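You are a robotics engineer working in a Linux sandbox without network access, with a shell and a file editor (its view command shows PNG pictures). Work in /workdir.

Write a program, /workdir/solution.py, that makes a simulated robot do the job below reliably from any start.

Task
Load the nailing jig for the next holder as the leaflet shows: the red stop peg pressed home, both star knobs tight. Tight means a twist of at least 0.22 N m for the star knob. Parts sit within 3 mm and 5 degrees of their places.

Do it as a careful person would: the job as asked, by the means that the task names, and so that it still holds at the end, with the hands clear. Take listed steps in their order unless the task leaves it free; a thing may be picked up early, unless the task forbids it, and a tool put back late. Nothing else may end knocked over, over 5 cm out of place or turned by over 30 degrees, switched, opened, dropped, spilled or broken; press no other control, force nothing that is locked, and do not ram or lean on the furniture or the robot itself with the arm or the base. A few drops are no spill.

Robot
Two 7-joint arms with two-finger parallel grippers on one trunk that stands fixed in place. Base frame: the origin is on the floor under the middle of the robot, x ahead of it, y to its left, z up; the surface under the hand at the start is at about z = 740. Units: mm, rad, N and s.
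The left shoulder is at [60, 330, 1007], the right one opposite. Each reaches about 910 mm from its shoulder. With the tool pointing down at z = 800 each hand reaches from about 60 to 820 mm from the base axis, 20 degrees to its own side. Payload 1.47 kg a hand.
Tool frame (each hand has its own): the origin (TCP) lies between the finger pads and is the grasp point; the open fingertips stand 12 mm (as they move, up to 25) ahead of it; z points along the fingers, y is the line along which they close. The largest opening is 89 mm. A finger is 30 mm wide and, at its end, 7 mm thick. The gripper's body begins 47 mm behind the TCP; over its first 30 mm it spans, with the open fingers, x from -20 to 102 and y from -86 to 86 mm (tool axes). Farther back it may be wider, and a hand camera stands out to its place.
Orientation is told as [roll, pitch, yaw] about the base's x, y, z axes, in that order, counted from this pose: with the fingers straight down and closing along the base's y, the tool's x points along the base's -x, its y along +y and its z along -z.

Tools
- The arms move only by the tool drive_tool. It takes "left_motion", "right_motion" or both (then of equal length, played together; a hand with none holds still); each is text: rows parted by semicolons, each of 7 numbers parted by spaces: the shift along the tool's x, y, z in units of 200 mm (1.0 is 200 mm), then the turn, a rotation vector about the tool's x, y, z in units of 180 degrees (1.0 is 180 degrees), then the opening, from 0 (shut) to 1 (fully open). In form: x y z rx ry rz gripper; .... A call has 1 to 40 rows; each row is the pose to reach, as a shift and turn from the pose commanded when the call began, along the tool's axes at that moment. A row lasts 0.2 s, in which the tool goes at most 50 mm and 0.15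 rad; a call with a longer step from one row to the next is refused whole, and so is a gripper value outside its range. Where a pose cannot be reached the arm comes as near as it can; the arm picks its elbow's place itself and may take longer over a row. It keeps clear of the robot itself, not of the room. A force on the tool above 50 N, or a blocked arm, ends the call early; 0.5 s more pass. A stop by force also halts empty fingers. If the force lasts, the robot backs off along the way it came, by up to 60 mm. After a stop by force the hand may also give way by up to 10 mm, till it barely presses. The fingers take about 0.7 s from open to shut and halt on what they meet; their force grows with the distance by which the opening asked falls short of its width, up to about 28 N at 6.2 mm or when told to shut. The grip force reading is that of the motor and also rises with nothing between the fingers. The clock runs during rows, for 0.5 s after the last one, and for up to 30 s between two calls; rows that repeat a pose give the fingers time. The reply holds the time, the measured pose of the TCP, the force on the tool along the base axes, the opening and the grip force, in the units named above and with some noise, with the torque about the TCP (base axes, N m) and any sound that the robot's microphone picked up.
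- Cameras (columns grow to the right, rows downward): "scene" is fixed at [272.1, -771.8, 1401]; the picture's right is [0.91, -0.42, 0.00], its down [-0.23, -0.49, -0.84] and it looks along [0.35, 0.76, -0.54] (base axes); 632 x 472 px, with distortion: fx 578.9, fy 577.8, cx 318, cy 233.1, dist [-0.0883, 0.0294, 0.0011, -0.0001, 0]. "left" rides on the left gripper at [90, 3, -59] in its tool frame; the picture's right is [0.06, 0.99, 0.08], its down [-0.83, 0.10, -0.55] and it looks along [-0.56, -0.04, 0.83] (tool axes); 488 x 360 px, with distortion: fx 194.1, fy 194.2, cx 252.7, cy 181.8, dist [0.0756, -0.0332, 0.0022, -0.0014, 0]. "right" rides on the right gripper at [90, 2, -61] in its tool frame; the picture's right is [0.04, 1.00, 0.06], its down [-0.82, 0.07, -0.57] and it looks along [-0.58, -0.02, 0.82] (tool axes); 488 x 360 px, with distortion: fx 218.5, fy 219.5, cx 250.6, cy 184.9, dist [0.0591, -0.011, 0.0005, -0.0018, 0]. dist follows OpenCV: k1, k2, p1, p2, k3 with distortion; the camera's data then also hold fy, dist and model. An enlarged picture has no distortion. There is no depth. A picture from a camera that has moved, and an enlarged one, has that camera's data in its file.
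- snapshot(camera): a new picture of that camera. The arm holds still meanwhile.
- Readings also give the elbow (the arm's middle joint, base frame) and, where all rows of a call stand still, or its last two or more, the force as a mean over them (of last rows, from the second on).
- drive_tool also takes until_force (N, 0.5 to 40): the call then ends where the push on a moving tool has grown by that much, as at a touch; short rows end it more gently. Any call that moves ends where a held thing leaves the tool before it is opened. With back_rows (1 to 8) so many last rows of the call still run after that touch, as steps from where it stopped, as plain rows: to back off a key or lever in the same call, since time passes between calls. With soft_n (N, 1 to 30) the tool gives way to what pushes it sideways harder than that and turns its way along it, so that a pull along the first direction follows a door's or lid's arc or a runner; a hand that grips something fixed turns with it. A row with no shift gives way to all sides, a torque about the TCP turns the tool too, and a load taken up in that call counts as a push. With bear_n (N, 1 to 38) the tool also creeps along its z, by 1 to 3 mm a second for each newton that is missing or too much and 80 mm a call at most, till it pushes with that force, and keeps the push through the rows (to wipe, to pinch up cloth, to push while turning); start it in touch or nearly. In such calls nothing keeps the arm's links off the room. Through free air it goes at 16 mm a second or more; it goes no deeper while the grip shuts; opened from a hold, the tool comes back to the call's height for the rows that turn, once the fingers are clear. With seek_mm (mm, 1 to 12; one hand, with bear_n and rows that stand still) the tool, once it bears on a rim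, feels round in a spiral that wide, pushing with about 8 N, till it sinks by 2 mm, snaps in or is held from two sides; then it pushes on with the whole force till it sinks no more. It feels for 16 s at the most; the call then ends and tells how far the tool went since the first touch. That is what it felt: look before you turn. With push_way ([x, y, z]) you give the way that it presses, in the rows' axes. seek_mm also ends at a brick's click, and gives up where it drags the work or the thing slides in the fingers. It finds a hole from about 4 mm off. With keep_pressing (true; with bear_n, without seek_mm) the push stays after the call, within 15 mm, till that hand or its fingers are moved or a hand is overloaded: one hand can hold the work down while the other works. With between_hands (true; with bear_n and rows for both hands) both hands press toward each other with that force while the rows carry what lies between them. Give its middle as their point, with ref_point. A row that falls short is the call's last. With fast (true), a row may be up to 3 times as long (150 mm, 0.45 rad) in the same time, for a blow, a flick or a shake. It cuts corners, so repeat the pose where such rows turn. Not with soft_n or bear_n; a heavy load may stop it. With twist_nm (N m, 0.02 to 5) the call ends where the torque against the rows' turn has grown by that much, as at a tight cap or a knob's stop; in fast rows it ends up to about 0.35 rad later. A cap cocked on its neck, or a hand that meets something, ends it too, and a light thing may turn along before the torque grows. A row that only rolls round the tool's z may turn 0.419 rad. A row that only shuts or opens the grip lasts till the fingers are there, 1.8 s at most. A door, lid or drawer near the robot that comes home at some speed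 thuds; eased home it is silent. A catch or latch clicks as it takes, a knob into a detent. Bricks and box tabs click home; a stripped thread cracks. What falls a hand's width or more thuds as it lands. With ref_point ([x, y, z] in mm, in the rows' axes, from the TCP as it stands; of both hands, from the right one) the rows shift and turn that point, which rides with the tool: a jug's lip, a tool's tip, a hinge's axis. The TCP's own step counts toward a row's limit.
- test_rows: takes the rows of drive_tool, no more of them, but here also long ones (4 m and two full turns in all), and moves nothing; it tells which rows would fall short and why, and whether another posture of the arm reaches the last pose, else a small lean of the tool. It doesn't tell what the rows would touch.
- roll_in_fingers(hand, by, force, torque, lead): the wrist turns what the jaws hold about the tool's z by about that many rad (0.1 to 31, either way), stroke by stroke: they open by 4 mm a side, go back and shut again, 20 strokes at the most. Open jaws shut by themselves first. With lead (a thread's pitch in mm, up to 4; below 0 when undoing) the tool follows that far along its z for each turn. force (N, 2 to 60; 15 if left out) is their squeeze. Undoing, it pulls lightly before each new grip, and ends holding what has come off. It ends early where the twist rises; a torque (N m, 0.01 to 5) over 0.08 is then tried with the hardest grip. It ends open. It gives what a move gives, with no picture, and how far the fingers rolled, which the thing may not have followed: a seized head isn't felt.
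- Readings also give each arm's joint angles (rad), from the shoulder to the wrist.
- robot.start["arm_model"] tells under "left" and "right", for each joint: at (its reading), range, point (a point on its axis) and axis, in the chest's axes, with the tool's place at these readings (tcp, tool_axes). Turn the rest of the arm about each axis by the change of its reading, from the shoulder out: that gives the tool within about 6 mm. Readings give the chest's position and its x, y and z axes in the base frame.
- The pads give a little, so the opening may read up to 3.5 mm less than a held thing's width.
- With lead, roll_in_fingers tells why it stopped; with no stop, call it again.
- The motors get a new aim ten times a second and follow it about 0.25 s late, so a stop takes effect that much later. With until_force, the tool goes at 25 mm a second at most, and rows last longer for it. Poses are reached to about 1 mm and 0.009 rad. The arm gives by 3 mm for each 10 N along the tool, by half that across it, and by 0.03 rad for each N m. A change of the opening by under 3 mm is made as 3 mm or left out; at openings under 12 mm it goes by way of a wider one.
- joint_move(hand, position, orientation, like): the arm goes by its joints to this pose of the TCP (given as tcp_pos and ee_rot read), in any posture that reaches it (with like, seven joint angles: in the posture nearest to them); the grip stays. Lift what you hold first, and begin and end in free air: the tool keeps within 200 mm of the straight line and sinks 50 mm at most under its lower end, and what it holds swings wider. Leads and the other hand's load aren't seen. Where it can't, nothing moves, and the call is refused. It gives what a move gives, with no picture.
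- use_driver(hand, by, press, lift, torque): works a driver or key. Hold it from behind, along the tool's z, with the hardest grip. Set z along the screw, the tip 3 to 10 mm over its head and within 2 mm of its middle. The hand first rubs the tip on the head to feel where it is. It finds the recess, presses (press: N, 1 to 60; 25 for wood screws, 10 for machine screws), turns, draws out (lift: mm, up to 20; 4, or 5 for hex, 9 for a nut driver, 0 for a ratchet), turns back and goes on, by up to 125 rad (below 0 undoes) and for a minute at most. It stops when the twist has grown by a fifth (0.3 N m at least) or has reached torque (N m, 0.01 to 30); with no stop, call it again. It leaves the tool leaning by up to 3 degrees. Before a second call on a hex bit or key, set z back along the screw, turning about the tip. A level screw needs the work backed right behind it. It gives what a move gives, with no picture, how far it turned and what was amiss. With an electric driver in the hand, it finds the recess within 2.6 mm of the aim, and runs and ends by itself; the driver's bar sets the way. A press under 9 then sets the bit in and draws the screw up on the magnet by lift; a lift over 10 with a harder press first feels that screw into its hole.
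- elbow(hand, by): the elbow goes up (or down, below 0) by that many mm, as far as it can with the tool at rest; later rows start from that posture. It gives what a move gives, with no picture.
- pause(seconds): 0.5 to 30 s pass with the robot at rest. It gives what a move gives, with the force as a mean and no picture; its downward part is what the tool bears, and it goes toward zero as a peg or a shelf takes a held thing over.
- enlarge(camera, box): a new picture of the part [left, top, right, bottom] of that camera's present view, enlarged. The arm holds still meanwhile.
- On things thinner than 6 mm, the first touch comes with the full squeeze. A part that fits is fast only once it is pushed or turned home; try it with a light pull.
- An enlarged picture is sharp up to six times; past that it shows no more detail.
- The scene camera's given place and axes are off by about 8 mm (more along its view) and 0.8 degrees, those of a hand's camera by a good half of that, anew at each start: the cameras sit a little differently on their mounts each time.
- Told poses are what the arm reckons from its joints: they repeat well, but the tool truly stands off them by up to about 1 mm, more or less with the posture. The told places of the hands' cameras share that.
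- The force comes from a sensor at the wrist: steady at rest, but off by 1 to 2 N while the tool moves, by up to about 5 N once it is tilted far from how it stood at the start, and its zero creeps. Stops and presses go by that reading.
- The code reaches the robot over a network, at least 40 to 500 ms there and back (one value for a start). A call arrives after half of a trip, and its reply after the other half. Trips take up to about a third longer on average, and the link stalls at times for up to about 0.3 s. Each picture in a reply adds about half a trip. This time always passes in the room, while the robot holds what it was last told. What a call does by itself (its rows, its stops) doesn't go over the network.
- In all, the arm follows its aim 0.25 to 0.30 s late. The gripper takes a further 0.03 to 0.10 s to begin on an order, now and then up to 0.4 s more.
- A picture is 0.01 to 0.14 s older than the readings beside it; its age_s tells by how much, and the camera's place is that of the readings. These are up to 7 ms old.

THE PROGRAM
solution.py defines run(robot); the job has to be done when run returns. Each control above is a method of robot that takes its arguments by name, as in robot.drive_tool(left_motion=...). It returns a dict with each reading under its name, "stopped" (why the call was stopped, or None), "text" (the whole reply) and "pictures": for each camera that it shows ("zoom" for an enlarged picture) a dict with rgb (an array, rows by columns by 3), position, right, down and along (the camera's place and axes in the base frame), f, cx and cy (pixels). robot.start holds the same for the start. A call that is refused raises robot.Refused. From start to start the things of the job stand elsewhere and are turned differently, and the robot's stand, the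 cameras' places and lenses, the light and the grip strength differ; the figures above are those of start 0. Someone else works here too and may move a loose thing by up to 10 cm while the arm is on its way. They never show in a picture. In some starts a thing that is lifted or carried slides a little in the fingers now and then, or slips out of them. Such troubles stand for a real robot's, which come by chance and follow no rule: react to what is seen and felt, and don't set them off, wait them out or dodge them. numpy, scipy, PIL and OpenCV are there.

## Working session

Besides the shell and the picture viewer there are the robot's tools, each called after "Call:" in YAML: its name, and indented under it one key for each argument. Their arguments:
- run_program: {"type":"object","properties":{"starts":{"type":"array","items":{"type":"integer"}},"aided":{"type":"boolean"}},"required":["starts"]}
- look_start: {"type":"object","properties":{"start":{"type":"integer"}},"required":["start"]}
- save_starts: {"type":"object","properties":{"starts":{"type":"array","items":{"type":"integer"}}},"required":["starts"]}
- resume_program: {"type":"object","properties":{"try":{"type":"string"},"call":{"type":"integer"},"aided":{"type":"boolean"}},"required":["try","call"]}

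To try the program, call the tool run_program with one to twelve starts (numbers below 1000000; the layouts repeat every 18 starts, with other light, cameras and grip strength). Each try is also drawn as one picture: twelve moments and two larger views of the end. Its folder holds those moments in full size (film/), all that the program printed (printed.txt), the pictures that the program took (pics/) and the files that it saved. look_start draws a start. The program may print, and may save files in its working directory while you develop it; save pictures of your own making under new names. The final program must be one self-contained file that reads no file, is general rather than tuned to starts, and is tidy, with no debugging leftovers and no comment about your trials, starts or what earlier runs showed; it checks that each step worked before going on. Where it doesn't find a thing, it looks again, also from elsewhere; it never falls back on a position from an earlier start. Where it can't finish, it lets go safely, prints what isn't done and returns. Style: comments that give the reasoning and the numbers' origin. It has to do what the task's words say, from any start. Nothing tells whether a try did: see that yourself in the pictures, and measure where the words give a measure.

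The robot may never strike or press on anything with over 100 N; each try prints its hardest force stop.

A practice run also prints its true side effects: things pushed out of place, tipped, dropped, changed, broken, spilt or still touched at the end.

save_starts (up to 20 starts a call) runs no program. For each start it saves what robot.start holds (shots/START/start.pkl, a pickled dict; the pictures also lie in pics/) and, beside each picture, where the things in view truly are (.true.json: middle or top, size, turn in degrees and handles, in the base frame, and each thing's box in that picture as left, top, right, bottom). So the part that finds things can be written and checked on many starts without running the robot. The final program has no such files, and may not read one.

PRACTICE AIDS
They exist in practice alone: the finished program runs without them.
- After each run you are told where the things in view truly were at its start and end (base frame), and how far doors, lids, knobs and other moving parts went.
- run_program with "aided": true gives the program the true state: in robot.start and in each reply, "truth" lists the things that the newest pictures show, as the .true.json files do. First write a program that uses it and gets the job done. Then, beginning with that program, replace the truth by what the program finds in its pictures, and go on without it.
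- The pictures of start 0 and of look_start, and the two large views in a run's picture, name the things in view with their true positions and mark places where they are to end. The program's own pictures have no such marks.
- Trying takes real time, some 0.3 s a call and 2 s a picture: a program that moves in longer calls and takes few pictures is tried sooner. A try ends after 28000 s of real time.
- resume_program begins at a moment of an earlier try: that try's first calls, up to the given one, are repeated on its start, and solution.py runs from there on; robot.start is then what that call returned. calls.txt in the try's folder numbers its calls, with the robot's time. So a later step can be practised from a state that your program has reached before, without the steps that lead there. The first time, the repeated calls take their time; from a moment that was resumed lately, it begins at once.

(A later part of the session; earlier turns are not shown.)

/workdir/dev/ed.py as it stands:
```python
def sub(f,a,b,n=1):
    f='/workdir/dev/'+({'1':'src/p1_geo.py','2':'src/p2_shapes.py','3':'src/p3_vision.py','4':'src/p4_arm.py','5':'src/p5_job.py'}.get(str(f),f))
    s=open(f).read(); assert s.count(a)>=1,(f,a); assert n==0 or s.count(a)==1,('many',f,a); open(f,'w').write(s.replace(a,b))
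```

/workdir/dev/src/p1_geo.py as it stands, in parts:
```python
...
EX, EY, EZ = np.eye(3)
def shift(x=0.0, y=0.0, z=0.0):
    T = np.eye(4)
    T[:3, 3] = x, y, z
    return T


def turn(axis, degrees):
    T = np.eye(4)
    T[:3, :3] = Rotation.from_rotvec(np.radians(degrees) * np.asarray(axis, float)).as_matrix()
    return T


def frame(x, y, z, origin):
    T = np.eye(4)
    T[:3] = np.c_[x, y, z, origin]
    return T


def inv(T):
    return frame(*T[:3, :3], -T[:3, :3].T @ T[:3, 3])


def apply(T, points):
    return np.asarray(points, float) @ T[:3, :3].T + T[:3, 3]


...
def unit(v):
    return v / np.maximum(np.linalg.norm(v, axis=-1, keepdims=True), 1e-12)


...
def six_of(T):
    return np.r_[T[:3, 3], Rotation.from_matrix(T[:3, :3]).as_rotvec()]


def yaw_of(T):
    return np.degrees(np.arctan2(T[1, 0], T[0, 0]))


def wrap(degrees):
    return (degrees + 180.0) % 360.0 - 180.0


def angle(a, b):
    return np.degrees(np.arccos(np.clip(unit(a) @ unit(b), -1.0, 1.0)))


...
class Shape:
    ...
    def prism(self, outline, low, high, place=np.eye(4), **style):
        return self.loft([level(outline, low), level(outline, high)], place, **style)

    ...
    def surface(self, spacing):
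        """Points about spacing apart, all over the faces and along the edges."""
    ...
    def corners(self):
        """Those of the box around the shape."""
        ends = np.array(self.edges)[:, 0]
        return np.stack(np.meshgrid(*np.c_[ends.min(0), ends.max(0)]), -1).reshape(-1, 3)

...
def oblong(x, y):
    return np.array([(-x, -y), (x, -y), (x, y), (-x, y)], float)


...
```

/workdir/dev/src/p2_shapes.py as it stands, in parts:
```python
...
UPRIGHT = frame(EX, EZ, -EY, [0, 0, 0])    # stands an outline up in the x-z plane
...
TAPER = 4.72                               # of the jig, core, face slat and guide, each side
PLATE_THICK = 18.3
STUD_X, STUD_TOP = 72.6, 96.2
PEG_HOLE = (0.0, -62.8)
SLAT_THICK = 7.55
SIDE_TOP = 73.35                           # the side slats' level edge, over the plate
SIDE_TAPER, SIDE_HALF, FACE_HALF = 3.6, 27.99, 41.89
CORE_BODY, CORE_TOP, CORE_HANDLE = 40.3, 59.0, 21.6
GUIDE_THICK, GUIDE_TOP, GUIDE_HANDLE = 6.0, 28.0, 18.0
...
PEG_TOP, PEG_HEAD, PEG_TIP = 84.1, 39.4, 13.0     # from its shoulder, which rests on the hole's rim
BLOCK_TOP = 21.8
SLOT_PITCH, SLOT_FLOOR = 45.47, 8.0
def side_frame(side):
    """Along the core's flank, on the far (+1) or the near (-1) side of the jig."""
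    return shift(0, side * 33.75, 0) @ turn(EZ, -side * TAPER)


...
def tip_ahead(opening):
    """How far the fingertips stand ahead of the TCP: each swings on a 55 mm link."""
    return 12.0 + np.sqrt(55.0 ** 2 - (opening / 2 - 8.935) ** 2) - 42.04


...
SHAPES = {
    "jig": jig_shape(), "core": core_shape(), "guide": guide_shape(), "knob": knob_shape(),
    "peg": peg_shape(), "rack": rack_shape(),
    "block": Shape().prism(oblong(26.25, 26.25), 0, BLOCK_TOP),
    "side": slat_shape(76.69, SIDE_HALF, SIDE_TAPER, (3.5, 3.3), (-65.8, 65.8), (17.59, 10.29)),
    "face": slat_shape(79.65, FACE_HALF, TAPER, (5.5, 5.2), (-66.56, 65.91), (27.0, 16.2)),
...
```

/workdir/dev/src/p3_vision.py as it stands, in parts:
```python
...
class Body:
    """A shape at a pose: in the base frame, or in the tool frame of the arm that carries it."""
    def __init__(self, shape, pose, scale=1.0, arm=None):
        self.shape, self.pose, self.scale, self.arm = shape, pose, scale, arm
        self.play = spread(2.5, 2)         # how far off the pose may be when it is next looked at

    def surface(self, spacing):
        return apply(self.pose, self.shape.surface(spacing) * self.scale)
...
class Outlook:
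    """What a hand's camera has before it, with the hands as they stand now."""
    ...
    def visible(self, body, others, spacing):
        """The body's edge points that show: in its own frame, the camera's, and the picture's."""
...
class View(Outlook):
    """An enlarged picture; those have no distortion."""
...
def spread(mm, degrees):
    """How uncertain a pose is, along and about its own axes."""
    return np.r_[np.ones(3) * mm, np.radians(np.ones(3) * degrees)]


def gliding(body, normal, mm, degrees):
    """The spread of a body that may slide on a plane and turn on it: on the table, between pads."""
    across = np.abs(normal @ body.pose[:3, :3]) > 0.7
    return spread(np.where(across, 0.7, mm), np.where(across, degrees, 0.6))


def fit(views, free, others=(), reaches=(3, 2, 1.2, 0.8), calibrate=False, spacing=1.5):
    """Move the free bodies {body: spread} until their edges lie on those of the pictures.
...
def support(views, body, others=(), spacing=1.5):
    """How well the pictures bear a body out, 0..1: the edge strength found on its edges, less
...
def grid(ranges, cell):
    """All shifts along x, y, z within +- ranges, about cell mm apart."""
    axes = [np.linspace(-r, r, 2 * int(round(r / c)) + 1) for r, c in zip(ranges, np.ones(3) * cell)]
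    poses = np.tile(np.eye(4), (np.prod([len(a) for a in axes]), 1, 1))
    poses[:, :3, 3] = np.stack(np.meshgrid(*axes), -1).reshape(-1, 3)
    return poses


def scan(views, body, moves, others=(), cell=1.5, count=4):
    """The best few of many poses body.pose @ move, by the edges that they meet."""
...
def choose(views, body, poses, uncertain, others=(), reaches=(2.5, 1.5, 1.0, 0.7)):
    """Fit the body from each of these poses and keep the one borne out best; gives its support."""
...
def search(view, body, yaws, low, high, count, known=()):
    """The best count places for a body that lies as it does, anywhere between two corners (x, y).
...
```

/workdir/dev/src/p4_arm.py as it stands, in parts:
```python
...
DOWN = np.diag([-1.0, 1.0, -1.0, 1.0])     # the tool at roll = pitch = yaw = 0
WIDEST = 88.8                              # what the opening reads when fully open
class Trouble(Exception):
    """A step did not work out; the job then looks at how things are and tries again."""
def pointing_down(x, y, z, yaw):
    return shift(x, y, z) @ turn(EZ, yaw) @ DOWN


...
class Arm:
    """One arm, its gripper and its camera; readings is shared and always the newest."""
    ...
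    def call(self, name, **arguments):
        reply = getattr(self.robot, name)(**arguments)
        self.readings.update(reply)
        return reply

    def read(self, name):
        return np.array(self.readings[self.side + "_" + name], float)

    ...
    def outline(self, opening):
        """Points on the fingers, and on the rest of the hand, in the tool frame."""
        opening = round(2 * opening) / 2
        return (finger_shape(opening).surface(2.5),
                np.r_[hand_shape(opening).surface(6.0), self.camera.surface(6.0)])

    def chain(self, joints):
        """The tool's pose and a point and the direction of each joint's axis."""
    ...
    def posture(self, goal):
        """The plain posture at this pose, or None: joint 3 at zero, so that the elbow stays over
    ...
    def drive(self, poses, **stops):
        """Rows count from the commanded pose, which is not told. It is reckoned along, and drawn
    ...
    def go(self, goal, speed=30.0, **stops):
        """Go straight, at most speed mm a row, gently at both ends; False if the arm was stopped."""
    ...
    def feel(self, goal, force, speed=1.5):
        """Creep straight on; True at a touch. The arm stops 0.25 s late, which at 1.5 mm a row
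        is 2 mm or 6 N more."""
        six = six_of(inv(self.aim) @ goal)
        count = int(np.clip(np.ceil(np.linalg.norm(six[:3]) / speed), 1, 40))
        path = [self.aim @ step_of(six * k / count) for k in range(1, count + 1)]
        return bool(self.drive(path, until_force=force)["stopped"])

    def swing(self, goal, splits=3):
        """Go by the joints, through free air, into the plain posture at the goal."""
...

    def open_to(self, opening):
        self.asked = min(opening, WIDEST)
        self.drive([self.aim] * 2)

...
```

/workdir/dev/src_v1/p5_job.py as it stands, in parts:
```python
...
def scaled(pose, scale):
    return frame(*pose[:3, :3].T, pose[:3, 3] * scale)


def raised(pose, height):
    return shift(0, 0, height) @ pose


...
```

```bash
cd /workdir/dev; rm src/p5_job.py; cat > src/p5_plan.py <<'E'


# --------------------------------------------------------------------------
# The leaflet, and ways to bring a part to its seat
# --------------------------------------------------------------------------
def side_seat(side):
    return side_frame(side) @ shift(-0.4, side * 4.2, 45.42) @ turn(EY, -SIDE_TAPER) @ UPRIGHT


# Seats are in the jig's frame. From hover mm above its seat, clear of what guides it, a part goes
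# down by touch, until the force; it is in if it stops at most short mm above the seat.
Part = namedtuple("Part", "name kind seat hover force short")
GUIDE_LEVEL = SIDE_TOP + SLAT_THICK + 1.2  # the slats' edges are not quite level
PARTS = [
    Part("core", "core", np.eye(4), 42, 10, 2.5),
    Part("far side slat", "side", side_seat(1), 38, 5, 2.5),
    Part("near side slat", "side", side_seat(-1), 38, 5, 2.5),
    Part("face slat", "face", shift(0, 0, SIDE_TOP + SLAT_THICK / 2 + 0.4), 20, 5, 2.5),
    Part("stop peg", "peg", shift(*PEG_HOLE, 0), 17, 8, 9.0),
    Part("nail guide", "guide", shift(0, 0, GUIDE_LEVEL), 18, 6, 2.5),
    Part("left knob", "knob", shift(-STUD_X, 0, GUIDE_LEVEL + GUIDE_THICK), 13, 4, 9.5),
    Part("right knob", "knob", shift(STUD_X, 0, GUIDE_LEVEL + GUIDE_THICK), 13, 4, 9.5),
]

# The turns that leave a part looking the same.
TURNS = {
    "core": [np.eye(4)], "guide": [np.eye(4)],
    "side": [np.eye(4), turn(EX, 180)], "face": [np.eye(4), turn(EX, 180)],
    "knob": [turn(EZ, yaw) for yaw in range(0, 360, 60)],
    "peg": [turn(EZ, yaw) for yaw in range(0, 360, 30)],
}

Grip = namedtuple("Grip", "cost tool width")       # the tool's pose in the part's frame
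Way = namedtuple("Way", "arm grip pose opening")   # the part's pose, and the opening to come and go


def back(tool, distance):
    return tool @ shift(0, 0, -distance)


def pinches(kind, s):
    """Where the fingertips may stand on a part of scale s: (cost, place, width).

    The place's z points to the hand, and the fingers close along its y. Deep pinches near the
    middle cost least; the dear ones serve a part that has fallen over.
    """
    below, flank = turn(EX, 180), turn(EX, -90)

    def across(half, taper, x):
        """A tapered part meets the pads at their edge, 14.6 mm from their middle."""
        return 2 * (half * s - np.tan(np.radians(taper)) * (x - 14.6))

    if kind in ("core", "guide"):
        base, length, width = (CORE_BODY, 80.8, CORE_HANDLE) if kind == "core" else (GUIDE_THICK, 48, GUIDE_HANDLE)
        for up in (3.5, 6, 8.5, 11):
            yield 3 + up / 5, shift(0, 0, base * s + up) @ turn(EZ, 90), length * s
            for x in (0, -18, 18) if kind == "core" else (0,):
                yield up / 5 + abs(x) / 12, shift(x, 0, base * s + up), width * s
    if kind == "core":
        for x in (-42, 0, 42):
            yield 4, below @ shift(x, 0, -20), across(33.43, TAPER, x)
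            for side in (-1, 1):
                ledge = shift(x, side * (33.43 * s - 13), CORE_BODY * s / 2) @ turn(EX, -side * 90)
                yield 4, turn(EZ, -side * TAPER) @ ledge, CORE_BODY * s
    if kind == "guide":
        for x in (25, 45):
            yield 4 + x / 25, below @ shift(x, 0, -9), across(41.5, TAPER, x)
    if kind in ("side", "face"):
        half, taper = (SIDE_HALF, SIDE_TAPER) if kind == "side" else (FACE_HALF, TAPER)
        for x in (0, -22, 22, -48, 48):
            for depth in (22, 17, 12):
                place = turn(EZ, -taper) @ shift(x, half * s - depth, 0) @ flank
                yield abs(x) / 25 + (22 - depth) / 8, place, SLAT_THICK * s
        for x in (0, 10, 14, 18, 22, -45, 45, 64):
            width = across(half, taper, x)
            for cost, beyond in ((0, 2), (1, -1.5)):
                place = shift(x, 0, -SLAT_THICK * s / 2 - beyond)
                yield cost + abs(x) / 25 + max(0, width - 81) / 1.5, place, width
    if kind == "peg":
        yield 0, shift(0, 0, (PEG_TOP - 24) * s), PEG_HEAD * s
        yield 4, shift(0, 0, 22 * s) @ turn(EY, 90) @ shift(0, 0, -8), 18.1 * s
    if kind == "knob":
        yield 0, shift(0, 0, 4), 35.5 * s
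        yield 2, shift(0, 0, 9.5), 35.5 * s
        yield 4, below @ shift(0, 0, -3.6), 18 * s


@lru_cache(maxsize=None)
def grips_on(kind, scale):
    """Each pinch with the camera to either side and the wrist leaning in the pads' plane: that
    gains reach, and lets two hands hold one part. A knob is to be turned, so it is held straight."""
    leans = (0,) if kind == "knob" else (0, -10, 10, -20, 20, -30, 30, 45, 60)
    return [Grip(cost, back(alike @ place @ turn(EZ, side) @ DOWN @ turn(EY, lean), tip_ahead(width)), width)
            for cost, place, width in pinches(kind, scale) if width < WIDEST - 4
            for alike in TURNS[kind] for side in (0, 180) for lean in leans]


def tilt_of(tool):
    return angle(tool[:3, 2], -EZ)


def strain(arm, tool):
    """What speaks against a pose: a tilted tool, a stretched arm, and a wrist far from the roll
    that has the camera on the robot's side and most of a turn to the right left."""
    x, y, _ = back(tool, 250)[:3, 3] - arm.shoulder
    roll = wrap(yaw_of(tool @ DOWN) - np.degrees(np.arctan2(y, x)) + 45)
    return (tilt_of(tool) / 20) ** 2 + max(0.0, np.hypot(x, y) - 560) / 60 + abs(roll) / 180


class Obstacles:
    def __init__(self, points, floor=-np.inf):
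        self.tree, self.floor = cKDTree(points, balanced_tree=False), floor

    def miss(self, points, gap):
        if points[:, 2].min() < self.floor + gap - 0.5:
            return False
        near = points[np.all((points > self.tree.mins - gap) & (points < self.tree.maxes + gap), axis=1)]
        return not len(near) or self.tree.query(near, distance_upper_bound=gap)[0].min() >= gap

    def let_by(self, arm, tool, opening, gaps=(1.5, 5.0)):
        """The fingers' shape is known well, that of the rest of the hand only roughly."""
        return all(self.miss(apply(tool, points), gap) for points, gap in zip(arm.outline(opening), gaps))


class Ways:
    """How the hands can take a part and bring it to its seat, among the things that stand about."""

    def __init__(self, arms, part, jig, things, table, whim):
        self.arms, self.table = arms, table
        self.room = Obstacles(np.concatenate([thing.surface(1.5) for thing in things]), table)
        self.own = Obstacles(SHAPES[part.kind].surface(1.0) * jig.scale)
        self.seats = [jig.pose @ scaled(part.seat, jig.scale) @ alike for alike in TURNS[part.kind]]
        lowest = apply(part.seat, SHAPES[part.kind].corners())[:, 2].min()
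        self.rise = max(part.hover, (STUD_TOP - lowest) * jig.scale + 6)     # clear of the studs
        # Whim shuffles grips of about equal cost, so that a new try may go another way.
        self.grips = [grip._replace(cost=grip.cost + whim()) for grip in grips_on(part.kind, jig.scale)]

    def access(self, arm, grip, pose, rise):
        """The way to hold the part at this pose, if the open hand can get there along its fingers
        and the shut one can go straight up."""
        tool = pose @ grip.tool
        if tilt_of(tool) > 62 or not all(self.room.let_by(arm, raised(tool, h), grip.width)
                                         for h in (0, 15, 30, 50, 80)):
            return None
        opening = self.opening(arm, grip, lambda tool, opening: self.room.let_by(arm, pose @ tool, opening))
        if opening and all(arm.posture(p) is not None for p in (raised(tool, rise), back(tool, 40), tool)):
            return Way(arm, grip, pose, opening)
        return None

    def opening(self, arm, grip, lets_by):
        """The widest opening that passes. Shutting fingers also move ahead, into the part."""
        if self.own.let_by(arm, grip.tool, min(grip.width + 6, WIDEST)):
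            for opening in np.minimum(grip.width + np.array([24, 16, 10]), WIDEST):
                if all(lets_by(back(grip.tool, d), opening) and self.own.let_by(arm, back(grip.tool, d), opening)
                       for d in (0, 12, 25, 45)):
                    return opening
        return None

    def seat_strain(self, arm, grip):
        return min(strain(arm, seat @ grip.tool) for seat in self.seats)

    def placing(self, arm, grip):
        seats = sorted(self.seats, key=lambda seat: strain(arm, seat @ grip.tool))
        return next(filter(None, (self.access(arm, grip, seat, self.rise) for seat in seats)), None)

    def passing(self, giver, held):
        """The way in which the other hand can take the part over in the air and then seat it."""
        taker = self.arms[giver is self.arms[0]]
        hand = Obstacles(apply(held.tool, np.concatenate(giver.outline(held.width))))
        grips = sorted(((grip.cost + self.seat_strain(taker, grip), k) for k, grip in enumerate(self.grips)))
        # Two arms disagree by up to 3 mm, and the part may slide: more room is better.
        for gap in (14.0, 4.0):
            for grip in (self.grips[k] for cost, k in grips if cost < 14):
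                opening = self.opening(taker, grip, lambda tool, opening:
                                       hand.let_by(taker, tool, opening, (gap, gap + 6)))
                if opening and self.placing(taker, grip):
                    pose = self.meeting(giver, held, taker, grip)
                    if pose is not None:
                        return Way(taker, grip, pose, opening)
        return None

    def meeting(self, giver, held, taker, grip):
        """A pose of the part between the arms at which each hand comes from its own side."""
        options = []
        for tilt in range(0, 91, 15):
            for bearing in (0, -30, 30):
                for roll in range(0, 360, 15):
                    giving = turn(EZ, bearing) @ turn(EX, -giver.sign * tilt) @ pointing_down(0, 0, 0, roll)
                    taking = giving @ inv(held.tool) @ grip.tool
                    if taking[2, 2] < 0.05 and taking[1, 2] * taker.sign < 0.05:
                        cost = tilt ** 2 + tilt_of(taking) ** 2 + (40 * taking[0, 2]) ** 2 + bearing ** 2
                        options.append((cost, giving @ inv(held.tool)))
        points = np.r_[self.own.tree.data, apply(held.tool, np.concatenate(giver.outline(held.width))),
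                       apply(grip.tool, np.concatenate(taker.outline(WIDEST)))]
        for _, pose in sorted(options, key=lambda option: option[0])[:25]:
            pose[:3, 3] = 540.0, 0.0, 0.0
            pose = raised(pose, self.table + OVER_ALL - apply(pose, points)[:, 2].min())
            if all(arm.posture(back(pose @ tool, d)) is not None
                   for arm, tool in ((giver, held.tool), (taker, grip.tool)) for d in (0, 110)):
                return pose
        return None

    def picking(self, pose):
        """The best way to take the part: one that leads straight to the seat, else by way of the
        other hand, else any, so that it can be laid down where it is easier to take."""
        options = sorted(((grip.cost + strain(arm, pose @ grip.tool), arm, grip)
                          for arm in self.arms for grip in self.grips if tilt_of(pose @ grip.tool) < 62),
                         key=lambda option: option[0])
        direct = [(cost + self.seat_strain(arm, grip), arm, grip) for cost, arm, grip in options]
        for cost, arm, grip in sorted(direct, key=lambda option: option[0]):
            way = cost < 25 and self.access(arm, grip, pose, 40)
            if way and self.placing(arm, grip):
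                return way
        ways = []
        for _, arm, grip in options:
            way = len(ways) < 40 and self.access(arm, grip, pose, 40)
            if way:
                ways.append(way)
                if self.passing(arm, grip):
                    return way
        return ways[0] if ways else None
E
python - <<'E'
import sys; sys.path.insert(0,'/workdir/dev')
from ed import sub
sub(4,'''WIDEST = 88.8                              # what the opening reads when fully open
''','''WIDEST = 88.8                              # what the opening reads when fully open
OVER_ALL = 135.0                           # the studs, the tallest things, end 115 mm over the table
''')
E
cat > src/p6_job.py <<'E'


# --------------------------------------------------------------------------
# Looking and moving about the table
# --------------------------------------------------------------------------
class Bench:
    """The two arms and what they know of the things on the table."""

    def __init__(self, robot):
        readings = dict(robot.start)
        self.arms = self.left, self.right = [Arm(robot, readings, side) for side in ("left", "right")]
        self.jig = None
        self.seated = {}                   # name: the body, with its pose in the jig's frame
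        self.loose = []                    # parts that lie about, and the rack and the peg's block
        self.astray = {}                   # kind: where one was last before it fell

    @property
    def scale(self):
        return self.jig.scale

    @property
    def table(self):
        return self.jig.pose[2, 3] - PLATE_THICK * self.scale

    def body(self, kind, pose):
        return Body(SHAPES[kind], pose, self.scale)

    def lying(self, kind):
        return [body for body in self.loose if body.shape is SHAPES[kind]]

    def things(self, but=None):
        """All that is known to stand on the table."""
        seated = [Body(body.shape, self.jig.pose @ body.pose, self.scale) for body in self.seated.values()]
        return [self.jig, *seated, *(body for body in self.loose if body is not but)]

    # ---- moving ----
    def other(self, arm):
        return self.arms[arm is self.left]

    def headroom(self, arm, tool):
        """By how much the hand and its load pass over all things at this pose."""
        points = np.concatenate(arm.outline(arm.opening) + ((arm.load.surface(4.0),) if arm.load else ()))
        return apply(tool, points)[:, 2].min() - (self.table if self.jig else 760.0) - OVER_ALL

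    def aloft(self, arm, tool, extra):
        """The pose raised over all things, and drawn in to the shoulder if it is out of reach there."""
        tool = raised(tool, max(0.0, extra - self.headroom(arm, tool)))
        inward = unit((arm.shoulder - tool[:3, 3]) * (1, 1, 0))
        for distance in range(0, 100, 5):
            pose = shift(*inward * distance) @ tool
            if any(arm.posture(pose @ turn(EZ, roll)) is not None for roll in (0, 40)):
                return pose
        raise Trouble("a pose is out of the %s arm's reach" % arm.side)

    def travel(self, arm, goal):
        """Up, and over to above the goal; higher if the hand would dip as its joints swing."""
        extra = 0.0
        for _ in range(3):
            up, over = self.aloft(arm, arm.aim, extra), self.aloft(arm, goal, extra)
            if up[2, 3] > arm.aim[2, 3] + 2:
                arm.go(up)
            joints = arm.posture(over)
            if joints is None:
                break
            path = np.linspace(arm.read("joint angles"), joints, 12)
            dip = -min(self.headroom(arm, arm.chain(q)[0]) for q in path)
            if dip < 10:
                break
            extra += dip
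        if np.abs(six_of(inv(arm.tool) @ over) / spread(2, 1)).max() > 1:
            arm.swing(over)

    def park(self, arm):
        goal = pointing_down(420, 260 * arm.sign, 1060, 60 * arm.sign)
        if np.linalg.norm((arm.tool - goal)[:3, 3]) > 10:
            self.travel(arm, goal)

    def visit(self, arm, goal):
        self.park(self.other(arm))
        self.travel(arm, goal)

    # ---- seeing ----
    def pictures(self, arm, points=None, margin=5.0, count=1):
        boxes = [[0, 0, *arm.lens["rgb"].shape[1::-1]]] if points is None else arm.boxes(points, margin, count)
        return [View(arm, self.arms, arm.call("enlarge", camera=arm.side, box=box)["pictures"]["zoom"])
                for box in boxes]

    def look(self, arm, bodies, margin, count):
        """Enlarged pictures of all that shows of these bodies."""
        outlook = Outlook(arm, self.arms)
        points = np.concatenate([outlook.visible(body, bodies, 3.0)[1] for body in bodies])
        if len(points) < 5:
            raise Trouble("the camera has no view of the work")
        return self.pictures(arm, apply(outlook.camera, points), margin, count)

    def survey(self, arm):
        """From here the camera sees the arm's half of the table, and the jig."""
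        self.visit(arm, pointing_down(500, 200 * arm.sign, 1060, 0))

    def calibrate(self, arm):
        """Find the jig, and with it and the fingers the camera's true place on the hand."""
        self.survey(arm)
        own = [self.pictures(arm, apply(arm.tool, [0, s * 47, 5]), 22)[0] for s in (-1, 1)]
        fingers = own[1].fingers = own[0].fingers
        moves = arm.mount @ grid((15, 15, 24), (1, 1, 3)) @ inv(arm.mount)
        choose(own, fingers, scan(own, fingers, moves, cell=1.2), spread(3, 0.5))
        arm.fix = inv(arm.mount) @ inv(fingers.pose) @ arm.mount
        fingers.pose = np.eye(4)
        views = self.pictures(arm) + own
        found = [(score, Body(SHAPES["jig"], pose, scale)) for scale in (0.93, 0.97, 1.01)
                 for score, pose in search(views[0], Body(SHAPES["jig"], shift(0, 0, 758), scale),
                                           np.arange(-120, -59, 2.0), (540, -180), (780, 180), 1)]
        jig = max(found, key=lambda result: result[0])[1]
        free = {jig: spread(10, [0.2, 0.2, 2])}
        fit(views, free, reaches=(6, 4, 3, 2), calibrate=True, spacing=2.5)
        # Seen from three sides, the mount's errors differ from those of the jig's place.
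        for yaw in (0, 135, 270):
            arm.swing(pointing_down(590, 10 * arm.sign, 970, yaw * arm.sign))
            views = self.look(arm, [jig], 10, 1) + views
            fit(views, free, reaches=(6, 4, 2.5, 1.5, 0.8), calibrate=True, spacing=2.5)
        if support(views[:3], jig) < 0.5:
            raise Trouble("the jig is not to be seen")
        self.jig = jig
        return views

    def sight(self, arm, body, count=2):
        """Look closely at a body and put its pose right; gives how well it is borne out."""
        views, others = self.look(arm, [body], 9, count), self.things(body)
        poses = scan(views, body, grid(2.4 * body.play[:3], 1.2), others, count=3)
        return choose(views, body, [body.pose, *poses], body.play, others, (3, 2, 1.2, 0.8))

    def find_resting(self, arm, kind, count):
        """Add up to count things of a kind that stand as they should on this arm's side."""
        self.survey(arm)
        wide, known, found = self.pictures(arm), self.things(), []
        yaws = {"peg": [0.0], "knob": range(0, 60, 6), "block": range(0, 90, 5), "rack": range(-180, 0, 4)}
        rest = self.body(kind, shift(0, 0, self.table + BLOCK_TOP * self.scale * (kind == "peg")))
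        low, high = sorted([-120 * arm.sign, 460 * arm.sign])
        for score, pose in search(wide[0], rest, yaws.get(kind, range(-180, 180, 4)), (370, low), (830, high), 12, known):
            body = self.body(kind, pose)
            body.play = gliding(body, EZ, 2.5, 3)
            found.append((score + choose(wide, body, [pose], body.play, known, (4, 2.5, 1.5)), body))
        for _, body in sorted(found, key=lambda result: -result[0])[:count + 3]:
            alike = self.lying(kind)
            if count and all(np.linalg.norm((body.pose - other.pose)[:2, 3]) > 25 for other in alike):
                if self.sight(arm, body, 1) > 0.45:
                    self.loose.append(body)
                    count -= 1

    def find_racked(self, arm):
        """Find the rack, and which slat stands in which slot, and which way round."""
        self.loose = [body for body in self.loose if not body.racked]
        self.find_resting(arm, "rack", 1)
        for rack in self.lying("rack"):
            rack.racked = True
            around = [(x, y, z) for x, y in oblong(90, 60) for z in (0, 90)]
            views = self.pictures(arm, apply(rack.pose, around), 5, 2)
            for slot in (-1, 0, 1):
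                results = []
                for kind, half, taper in (("side", SIDE_HALF, SIDE_TAPER), ("face", FACE_HALF, TAPER)):
                    for flip in (0, 180):
                        pose = shift(0, slot * SLOT_PITCH, SLOT_FLOOR + half) @ turn(EZ, flip) @ turn(EY, taper)
                        slat = self.body(kind, rack.pose @ scaled(pose @ UPRIGHT, self.scale))
                        # In its slot a slat can slide lengthwise and lean a little.
                        poses = [slat.pose @ shift(x) for x in (0, -3, 3)]
                        results.append((choose(views, slat, poses, spread([2, 0.7, 0.7], [2, 0.5, 0.3]),
                                               self.things(), (2, 1.2, 0.8)), slat))
                score, slat = max(results, key=lambda result: result[0])
                if score > 0.35:
                    slat.racked, slat.play = True, spread([2.5, 1.2, 2], [2, 1, 0.7])
                    self.loose.append(slat)

    def stock(self, kind, count):
        """Make sure, if that can be, that so many loose parts of this kind are known."""
        arms = self.arms if kind in ("side", "face", "peg") else self.arms[::-1]
        for arm in arms:
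            missing = count - len(self.lying(kind))
            if missing > 0 and kind in ("side", "face"):
                self.find_racked(arm)
            elif missing > 0:
                self.find_resting(arm, kind, missing)

    def measure(self, arm, jig=True):
        """How the load sits in the fingers, and where the jig is as this arm reckons from here."""
        load, others = arm.load, self.things()
        views = self.look(arm, [load] + [self.jig] * jig, 6, 3 if jig else 2)
        pads = shift(0, 0, tip_ahead(arm.opening) - 7)
        # It may have slid and swung between the pads; held by tapered edges, also turned.
        slides = np.concatenate([grid((12, 0, 10), 1.5) @ pads @ turn(EY, pitch) @ turn(EZ, roll) @ inv(pads)
                                 for pitch in range(-14, 15, 2)
                                 for roll in (range(-4, 5, 2) if arm.opening > 42 else [0])])
        poses = [load.pose] + scan(views, load, inv(load.pose) @ slides @ load.pose, others, count=3)
        if choose(views, load, poses, gliding(load, EY, 2, 2), others, (3, 2, 1.2, 0.8)) < 0.35:
            raise Trouble("the part is not in the fingers as it was")
        if jig:
            fit(views, {load: spread(0.5, 0.5), self.jig: spread(1.5, [0.2, 0.2, 0.4])}, others, (3, 2, 1.2, 0.8))


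# --------------------------------------------------------------------------
# The job
# --------------------------------------------------------------------------
class Job(Bench):
    def __init__(self, robot):
        super().__init__(robot)
        self.done = set()
        self.failures = 0                  # in the step at hand
        self.chance = np.random.default_rng(0)

    def seat(self, part):
        return self.jig.pose @ scaled(part.seat, self.scale)

    def ways(self, part, body=None):
        # The leaflet's stand leans back behind the jig; this board lies a little in front of it.
        leaflet = Body(SHAPES["leaflet"], self.jig.pose @ shift(0, 118, -PLATE_THICK) @ turn(EX, -18))
        return Ways(self.arms, part, self.jig, [*self.things(body), leaflet], self.table,
                    lambda: self.chance.random() * self.failures)

    def begin(self):
        views = self.calibrate(self.left) + self.calibrate(self.right)
        fit(views, {self.jig: spread(3, [0.1, 0.1, 1])}, reaches=(4, 2.5, 1.5, 1, 0.8), calibrate=True, spacing=2.5)
        for kind, count in (("core", 1), ("guide", 1), ("knob", 2), ("side", 2), ("peg", 1)):
            self.stock(kind, count)
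        self.find_resting(self.left, "block", 1)

    # ---- taking and putting ----
    def take(self, way, body):
        """From just behind the grip, look once more, go in by touch and shut the fingers."""
        arm, grip = way.arm, way.grip
        if self.sight(arm, body) < 0.35:
            return False
        arm.go(back(body.pose @ grip.tool, 30), 10, until_force=5)
        arm.feel(body.pose @ grip.tool, 5, 2.5)
        if (inv(body.pose @ grip.tool) @ arm.tool)[2, 3] < -3:
            raise Trouble("the fingers met something")
        arm.open_to(0)
        if not grip.width - 4.5 < arm.opening < grip.width + 3:
            arm.open_to(way.opening)
            return False
        pose = inv(arm.tool) @ body.pose
        pose[1, 3] -= (pose @ grip.tool)[1, 3]         # the pads centre it
        arm.load = Body(body.shape, pose, self.scale, arm)
        return True

    def pick(self, part, body):
        way = self.ways(part, body).picking(body.pose)
        if way is None:
            self.loose.remove(body)
            raise Trouble("no hand can get at it")
        arm = way.arm
        self.park(self.other(arm))
        arm.open_to(way.opening)
        self.travel(arm, back(body.pose @ way.grip.tool, 35))
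        there = self.sight(arm, body) > 0.35
        try:
            if there and not arm.go(back(body.pose @ way.grip.tool, 35), until_force=5):
                raise Trouble("the hand met something")
            there = there and self.take(way, body)
        finally:
            self.loose.remove(body)
        if not there:
            raise Trouble("it is no longer where it was")
        arm.go(raised(arm.aim, 40), 15)
        return arm

    def held(self, arm):
        return Grip(0.0, inv(arm.load.pose), arm.opening)

    def hand_over(self, giver, way):
        taker = way.arm
        meeting = way.pose @ inv(giver.load.pose)
        self.visit(giver, meeting)
        giver.go(meeting)
        self.measure(giver, False)
        body = Body(giver.load.shape, giver.tool @ giver.load.pose, self.scale)
        body.play = spread(3, 2)
        taker.open_to(way.opening)
        taker.swing(back(body.pose @ way.grip.tool, 110))
        taker.go(back(body.pose @ way.grip.tool, 35), until_force=5)
        if not self.take(way, body):
            raise Trouble("the other hand missed it")
        giver.load = None
        giver.open_to(giver.opening + 14)
        giver.go(back(giver.aim, 110), 20)
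        return taker

    def lower(self, part, way, rise):
        """Bring the load over its seat and down until it touches."""
        arm, seat = way.arm, inv(self.jig.pose) @ way.pose

        def goal():
            return self.jig.pose @ seat @ inv(arm.load.pose)
        if np.linalg.norm((arm.aim - goal())[:2, 3]) > 4:
            arm.go(raised(goal(), max(rise, min((arm.aim - goal())[2, 3] - 25, rise + 25))), 15, until_force=part.force)
        for x, y in ((0, 0), (0, 0), (1.2, 0), (-1.2, 0), (0, 1.2), (0, -1.2)):
            arm.go(raised(goal(), part.hover), 10, until_force=part.force)
            self.measure(arm)
            arm.go(shift(x, y, part.hover) @ goal(), 10)
            arm.feel(shift(x, y, -3) @ goal(), part.force)
            if (arm.tool - goal())[2, 3] < part.short and (part.kind != "knob" or self.engage(arm)):
                return
            arm.go(raised(arm.aim, 6), 10)
        raise Trouble("it does not go into its seat")

    def release(self, arm, opening):
        body = Body(arm.load.shape, arm.tool @ arm.load.pose, self.scale)
        arm.load = None
        arm.open_to(opening)
        arm.go(back(arm.aim, 40), 10)
        return body

    def examine(self, arm, part, body):
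        """Look at a part in the jig; gives how well it is seen, and its shift and turn from its seat."""
        others = self.things(body)
        views = self.look(arm, [body, self.jig], 7, 3)
        moves = np.concatenate([grid((6, 6, 4), 1.2) @ turn(EZ, yaw)
                                for yaw in (range(0, 60, 10) if part.kind == "knob" else [0])])
        poses = [body.pose] + scan(views, body, moves, others, count=3)
        score = choose(views, body, poses, spread(2, 2), others, (3, 2, 1.2, 0.8))
        fit(views, {body: spread(1, 1), self.jig: spread(1.5, [0.2, 0.2, 0.4])}, others, (2, 1.2, 0.8))
        off = inv(self.seat(part)) @ body.pose
        turned = min(np.linalg.norm(six_of(off @ alike)[3:]) for alike in TURNS[part.kind])
        turned = angle(off[:3, 2], EZ) if part.kind in ("peg", "knob") else np.degrees(turned)
        return score, off[:3, 3], turned

    def load(self, part):
        arm = next((arm for arm in self.arms if arm.load), None)
        if arm is None:
            self.stock(part.kind, sum(other.kind == part.kind and other.name not in self.seated for other in PARTS))
            if not self.lying(part.kind):
                raise Trouble("it is not to be found")
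            seat = self.seat(part)
            arm = self.pick(part, min(self.lying(part.kind), key=lambda body: np.linalg.norm((body.pose - seat)[:3, 3])))
        ways = self.ways(part)
        way = ways.placing(arm, self.held(arm))
        if way is None:
            self.measure(arm, False)
            way = ways.passing(arm, self.held(arm))
            if way is None:
                raise Trouble("as it is held it can't be seated")
            arm = self.hand_over(arm, way)
            way = ways.placing(arm, way.grip)
        self.visit(arm, way.pose @ inv(arm.load.pose))
        self.measure(arm)
        self.lower(part, way, ways.rise)
        body = self.release(arm, way.opening)
        if part.kind not in ("peg", "knob"):
            score, off, turned = self.examine(arm, part, body)
            # The task allows 3 mm and 5 degrees; the pictures are good to about 0.7 mm.
            if score < 0.35 or np.linalg.norm(off) > 2.3 or turned > 3:
                if score > 0.35:
                    self.loose.append(body)
                raise Trouble("it lies %.1f mm and %.1f degrees off its seat" % (np.linalg.norm(off), turned))
        body.pose = inv(self.jig.pose) @ body.pose
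        self.seated[part.name] = body

    # ---- fastening ----
    def upright_over(self, place, width, yaws):
        """The easier arm, and its tool pose with the fingertips at this place."""
        options = [(arm, back(place @ turn(EZ, yaw) @ DOWN, tip_ahead(width))) for arm in self.arms for yaw in yaws]
        room = Obstacles(np.concatenate([thing.surface(1.5) for thing in self.things()]))
        for arm, tool in sorted(options, key=lambda option: strain(*option)):
            if arm.posture(raised(tool, 15)) is not None and room.let_by(arm, raised(tool, 10), width + 12):
                return arm, tool
        raise Trouble("no hand can get at it")

    def press(self, part):
        """Press the peg home with the shut fingers; gripped, it would slide up between them."""
        seat, peg = self.seat(part), self.seated[part.name]
        top = raised(seat, PEG_TOP * self.scale)
        arm, tool = self.upright_over(top, 0, range(0, 360, 15))
        self.visit(arm, raised(tool, 20))
        arm.open_to(0)
        arm.go(raised(tool, 14), 10, until_force=3)
        arm.feel(raised(tool, -3), 3)
        # The arm gives way under the push, sideways too, which would cock the peg in its hole.
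        # So the push grows in steps, and each one yields to the side force of the last. Push fits
        # take up to 35 N; the robot stops at 50 N.
        rest, moved, snapped = arm.rest_force(), np.zeros(3), False
        for _ in range(25):
            push = arm.read("ft_force") - rest
            if push[2] > 40 and (snapped or np.linalg.norm(push[:2]) < 3):
                break
            step = np.r_[0.2 * push[:2], -np.clip(0.5 * (43 - push[2]), 0, 3.5)]
            reply = arm.drive([shift(*step) @ arm.aim] * 3)
            moved += step
            snapped = snapped or "snap" in reply["text"]
            if reply["stopped"]:
                break
        arm.go(shift(*-moved) @ arm.aim, 8)
        arm.go(raised(tool, 50))
        arm.open_to(60)
        body = self.body("peg", seat)
        del self.seated[part.name]
        score, off, turned = self.examine(arm, part, body)
        self.seated[part.name] = peg
        peg.pose = inv(self.jig.pose) @ body.pose
        if not snapped and (score < 0.35 or off[2] > 1.5):
            raise Trouble("it has not snapped home")

    def engage(self, arm):
        """Start the knob on its stud under a light push, and try it with a light pull: the fingers
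        must not open before the thread holds it."""
        knob = arm.aim @ arm.load.pose
        free = 165 + arm.sign * np.degrees(arm.read("joint angles")[6])
        arm.drive([knob @ turn(EZ, -yaw) @ inv(arm.load.pose) for yaw in np.arange(0, min(free, 300), 8)], bear_n=5)
        low = arm.tool
        arm.feel(raised(arm.aim, 9), 9, 1.0)
        caught = (arm.tool - low)[2, 3] < 3.5
        if caught:
            arm.go(low, 5)
        else:
            arm.go(raised(arm.aim, 6), 10)
        return caught

    def tighten(self, part):
        knob, seat = self.seated[part.name], self.seat(part)
        width = 35.5 * self.scale
        place = self.jig.pose @ knob.pose
        place = shift(*seat[:2, 3], place[2, 3] + 3) @ turn(EZ, yaw_of(place))
        arm, tool = self.upright_over(place, width, range(0, 360, 60))
        self.visit(arm, raised(tool, 20))
        arm.open_to(width + 14)
        arm.go(raised(tool, 20), 10, until_force=4)
        arm.feel(tool, 4)
        # An M8 thread of 1.25 to 1.5 mm pitch: about five turns. The torque asked for is well
        # over the 0.22 N m of the task, as the wrist feels it only to some 0.03 N m.
        for _ in range(5):
            reply = arm.call("roll_in_fingers", hand=arm.side, by=25.0, torque=0.32, lead=1.5 * self.scale)
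            arm.aim = arm.tool
            if reply["stopped"] or "twist" in reply["text"]:
                break
        arm.open_to(0)
        gripped = abs(arm.opening - width) < 4
        firm = gripped and arm.drive([arm.aim @ turn(EZ, 0.5 * k) for k in range(1, 21)], twist_nm=0.26)["stopped"]
        arm.open_to(width + 14)
        arm.go(raised(arm.aim, 40), 10)
        body = self.body("knob", seat)
        del self.seated[part.name]
        score, off, turned = self.examine(arm, part, body)
        self.seated[part.name] = knob
        knob.pose = inv(self.jig.pose) @ body.pose
        if not firm:
            raise Trouble("it is not tight")

    # ---- the whole ----
    def steps(self):
        yield "finding the things", self.begin
        for part in PARTS:
            yield "seating the " + part.name, lambda part=part: self.load(part)
            if part.kind == "peg":
                yield "pressing the peg home", lambda part=part: self.press(part)
            if part.kind == "knob":
                yield "tightening the " + part.name, lambda part=part: self.tighten(part)

    def recover(self):
        for arm in self.arms:
            if arm.load and arm.opening < 3:
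                kind = next(kind for kind, shape in SHAPES.items() if shape is arm.load.shape)
                self.astray[kind] = (arm.tool @ arm.load.pose)[:3, 3]
                arm.load = None
            if not arm.load and self.headroom(arm, arm.tool) < 60:
                arm.go(back(arm.aim, 50), 15)

    def attempt(self, name, step):
        try:
            step()
            self.done.add(name)
            self.failures = 0
        except Trouble as trouble:
            print("%s: %s" % (name, trouble))
            self.failures += 1
            self.recover()

    def run(self):
        while self.failures < 4:
            left = [step for step in self.steps() if step[0] not in self.done]
            if not left:
                break
            self.attempt(*left[0])
        for arm in self.arms:
            self.park(arm)


def run(robot):
    Job(robot).run()
E
python - <<'E'
import sys; sys.path.insert(0,'/workdir/dev')
from ed import sub
sub(2,'''    "block": Shape()''','''    "leaflet": Shape().prism(oblong(210, 1), 0, 330),
    "block": Shape()''')
sub(3,'''when it is next looked at
''','''when it is next looked at
        self.racked = False
''')
sub(4,'''    def open_to(self''','''    def rest_force(self):
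        """The force as a mean over rows that stand still."""
        self.drive([self.aim] * 3)
        return self.read("ft_force")

    def open_to(self''')
s=open('/workdir/dev/ed.py').read().replace("'5':'src/p5_job.py'","'5':'src/p5_plan.py','6':'src/p6_job.py'"); open('/workdir/dev/ed.py','w').write(s)
E
```

```text
(no output)
```

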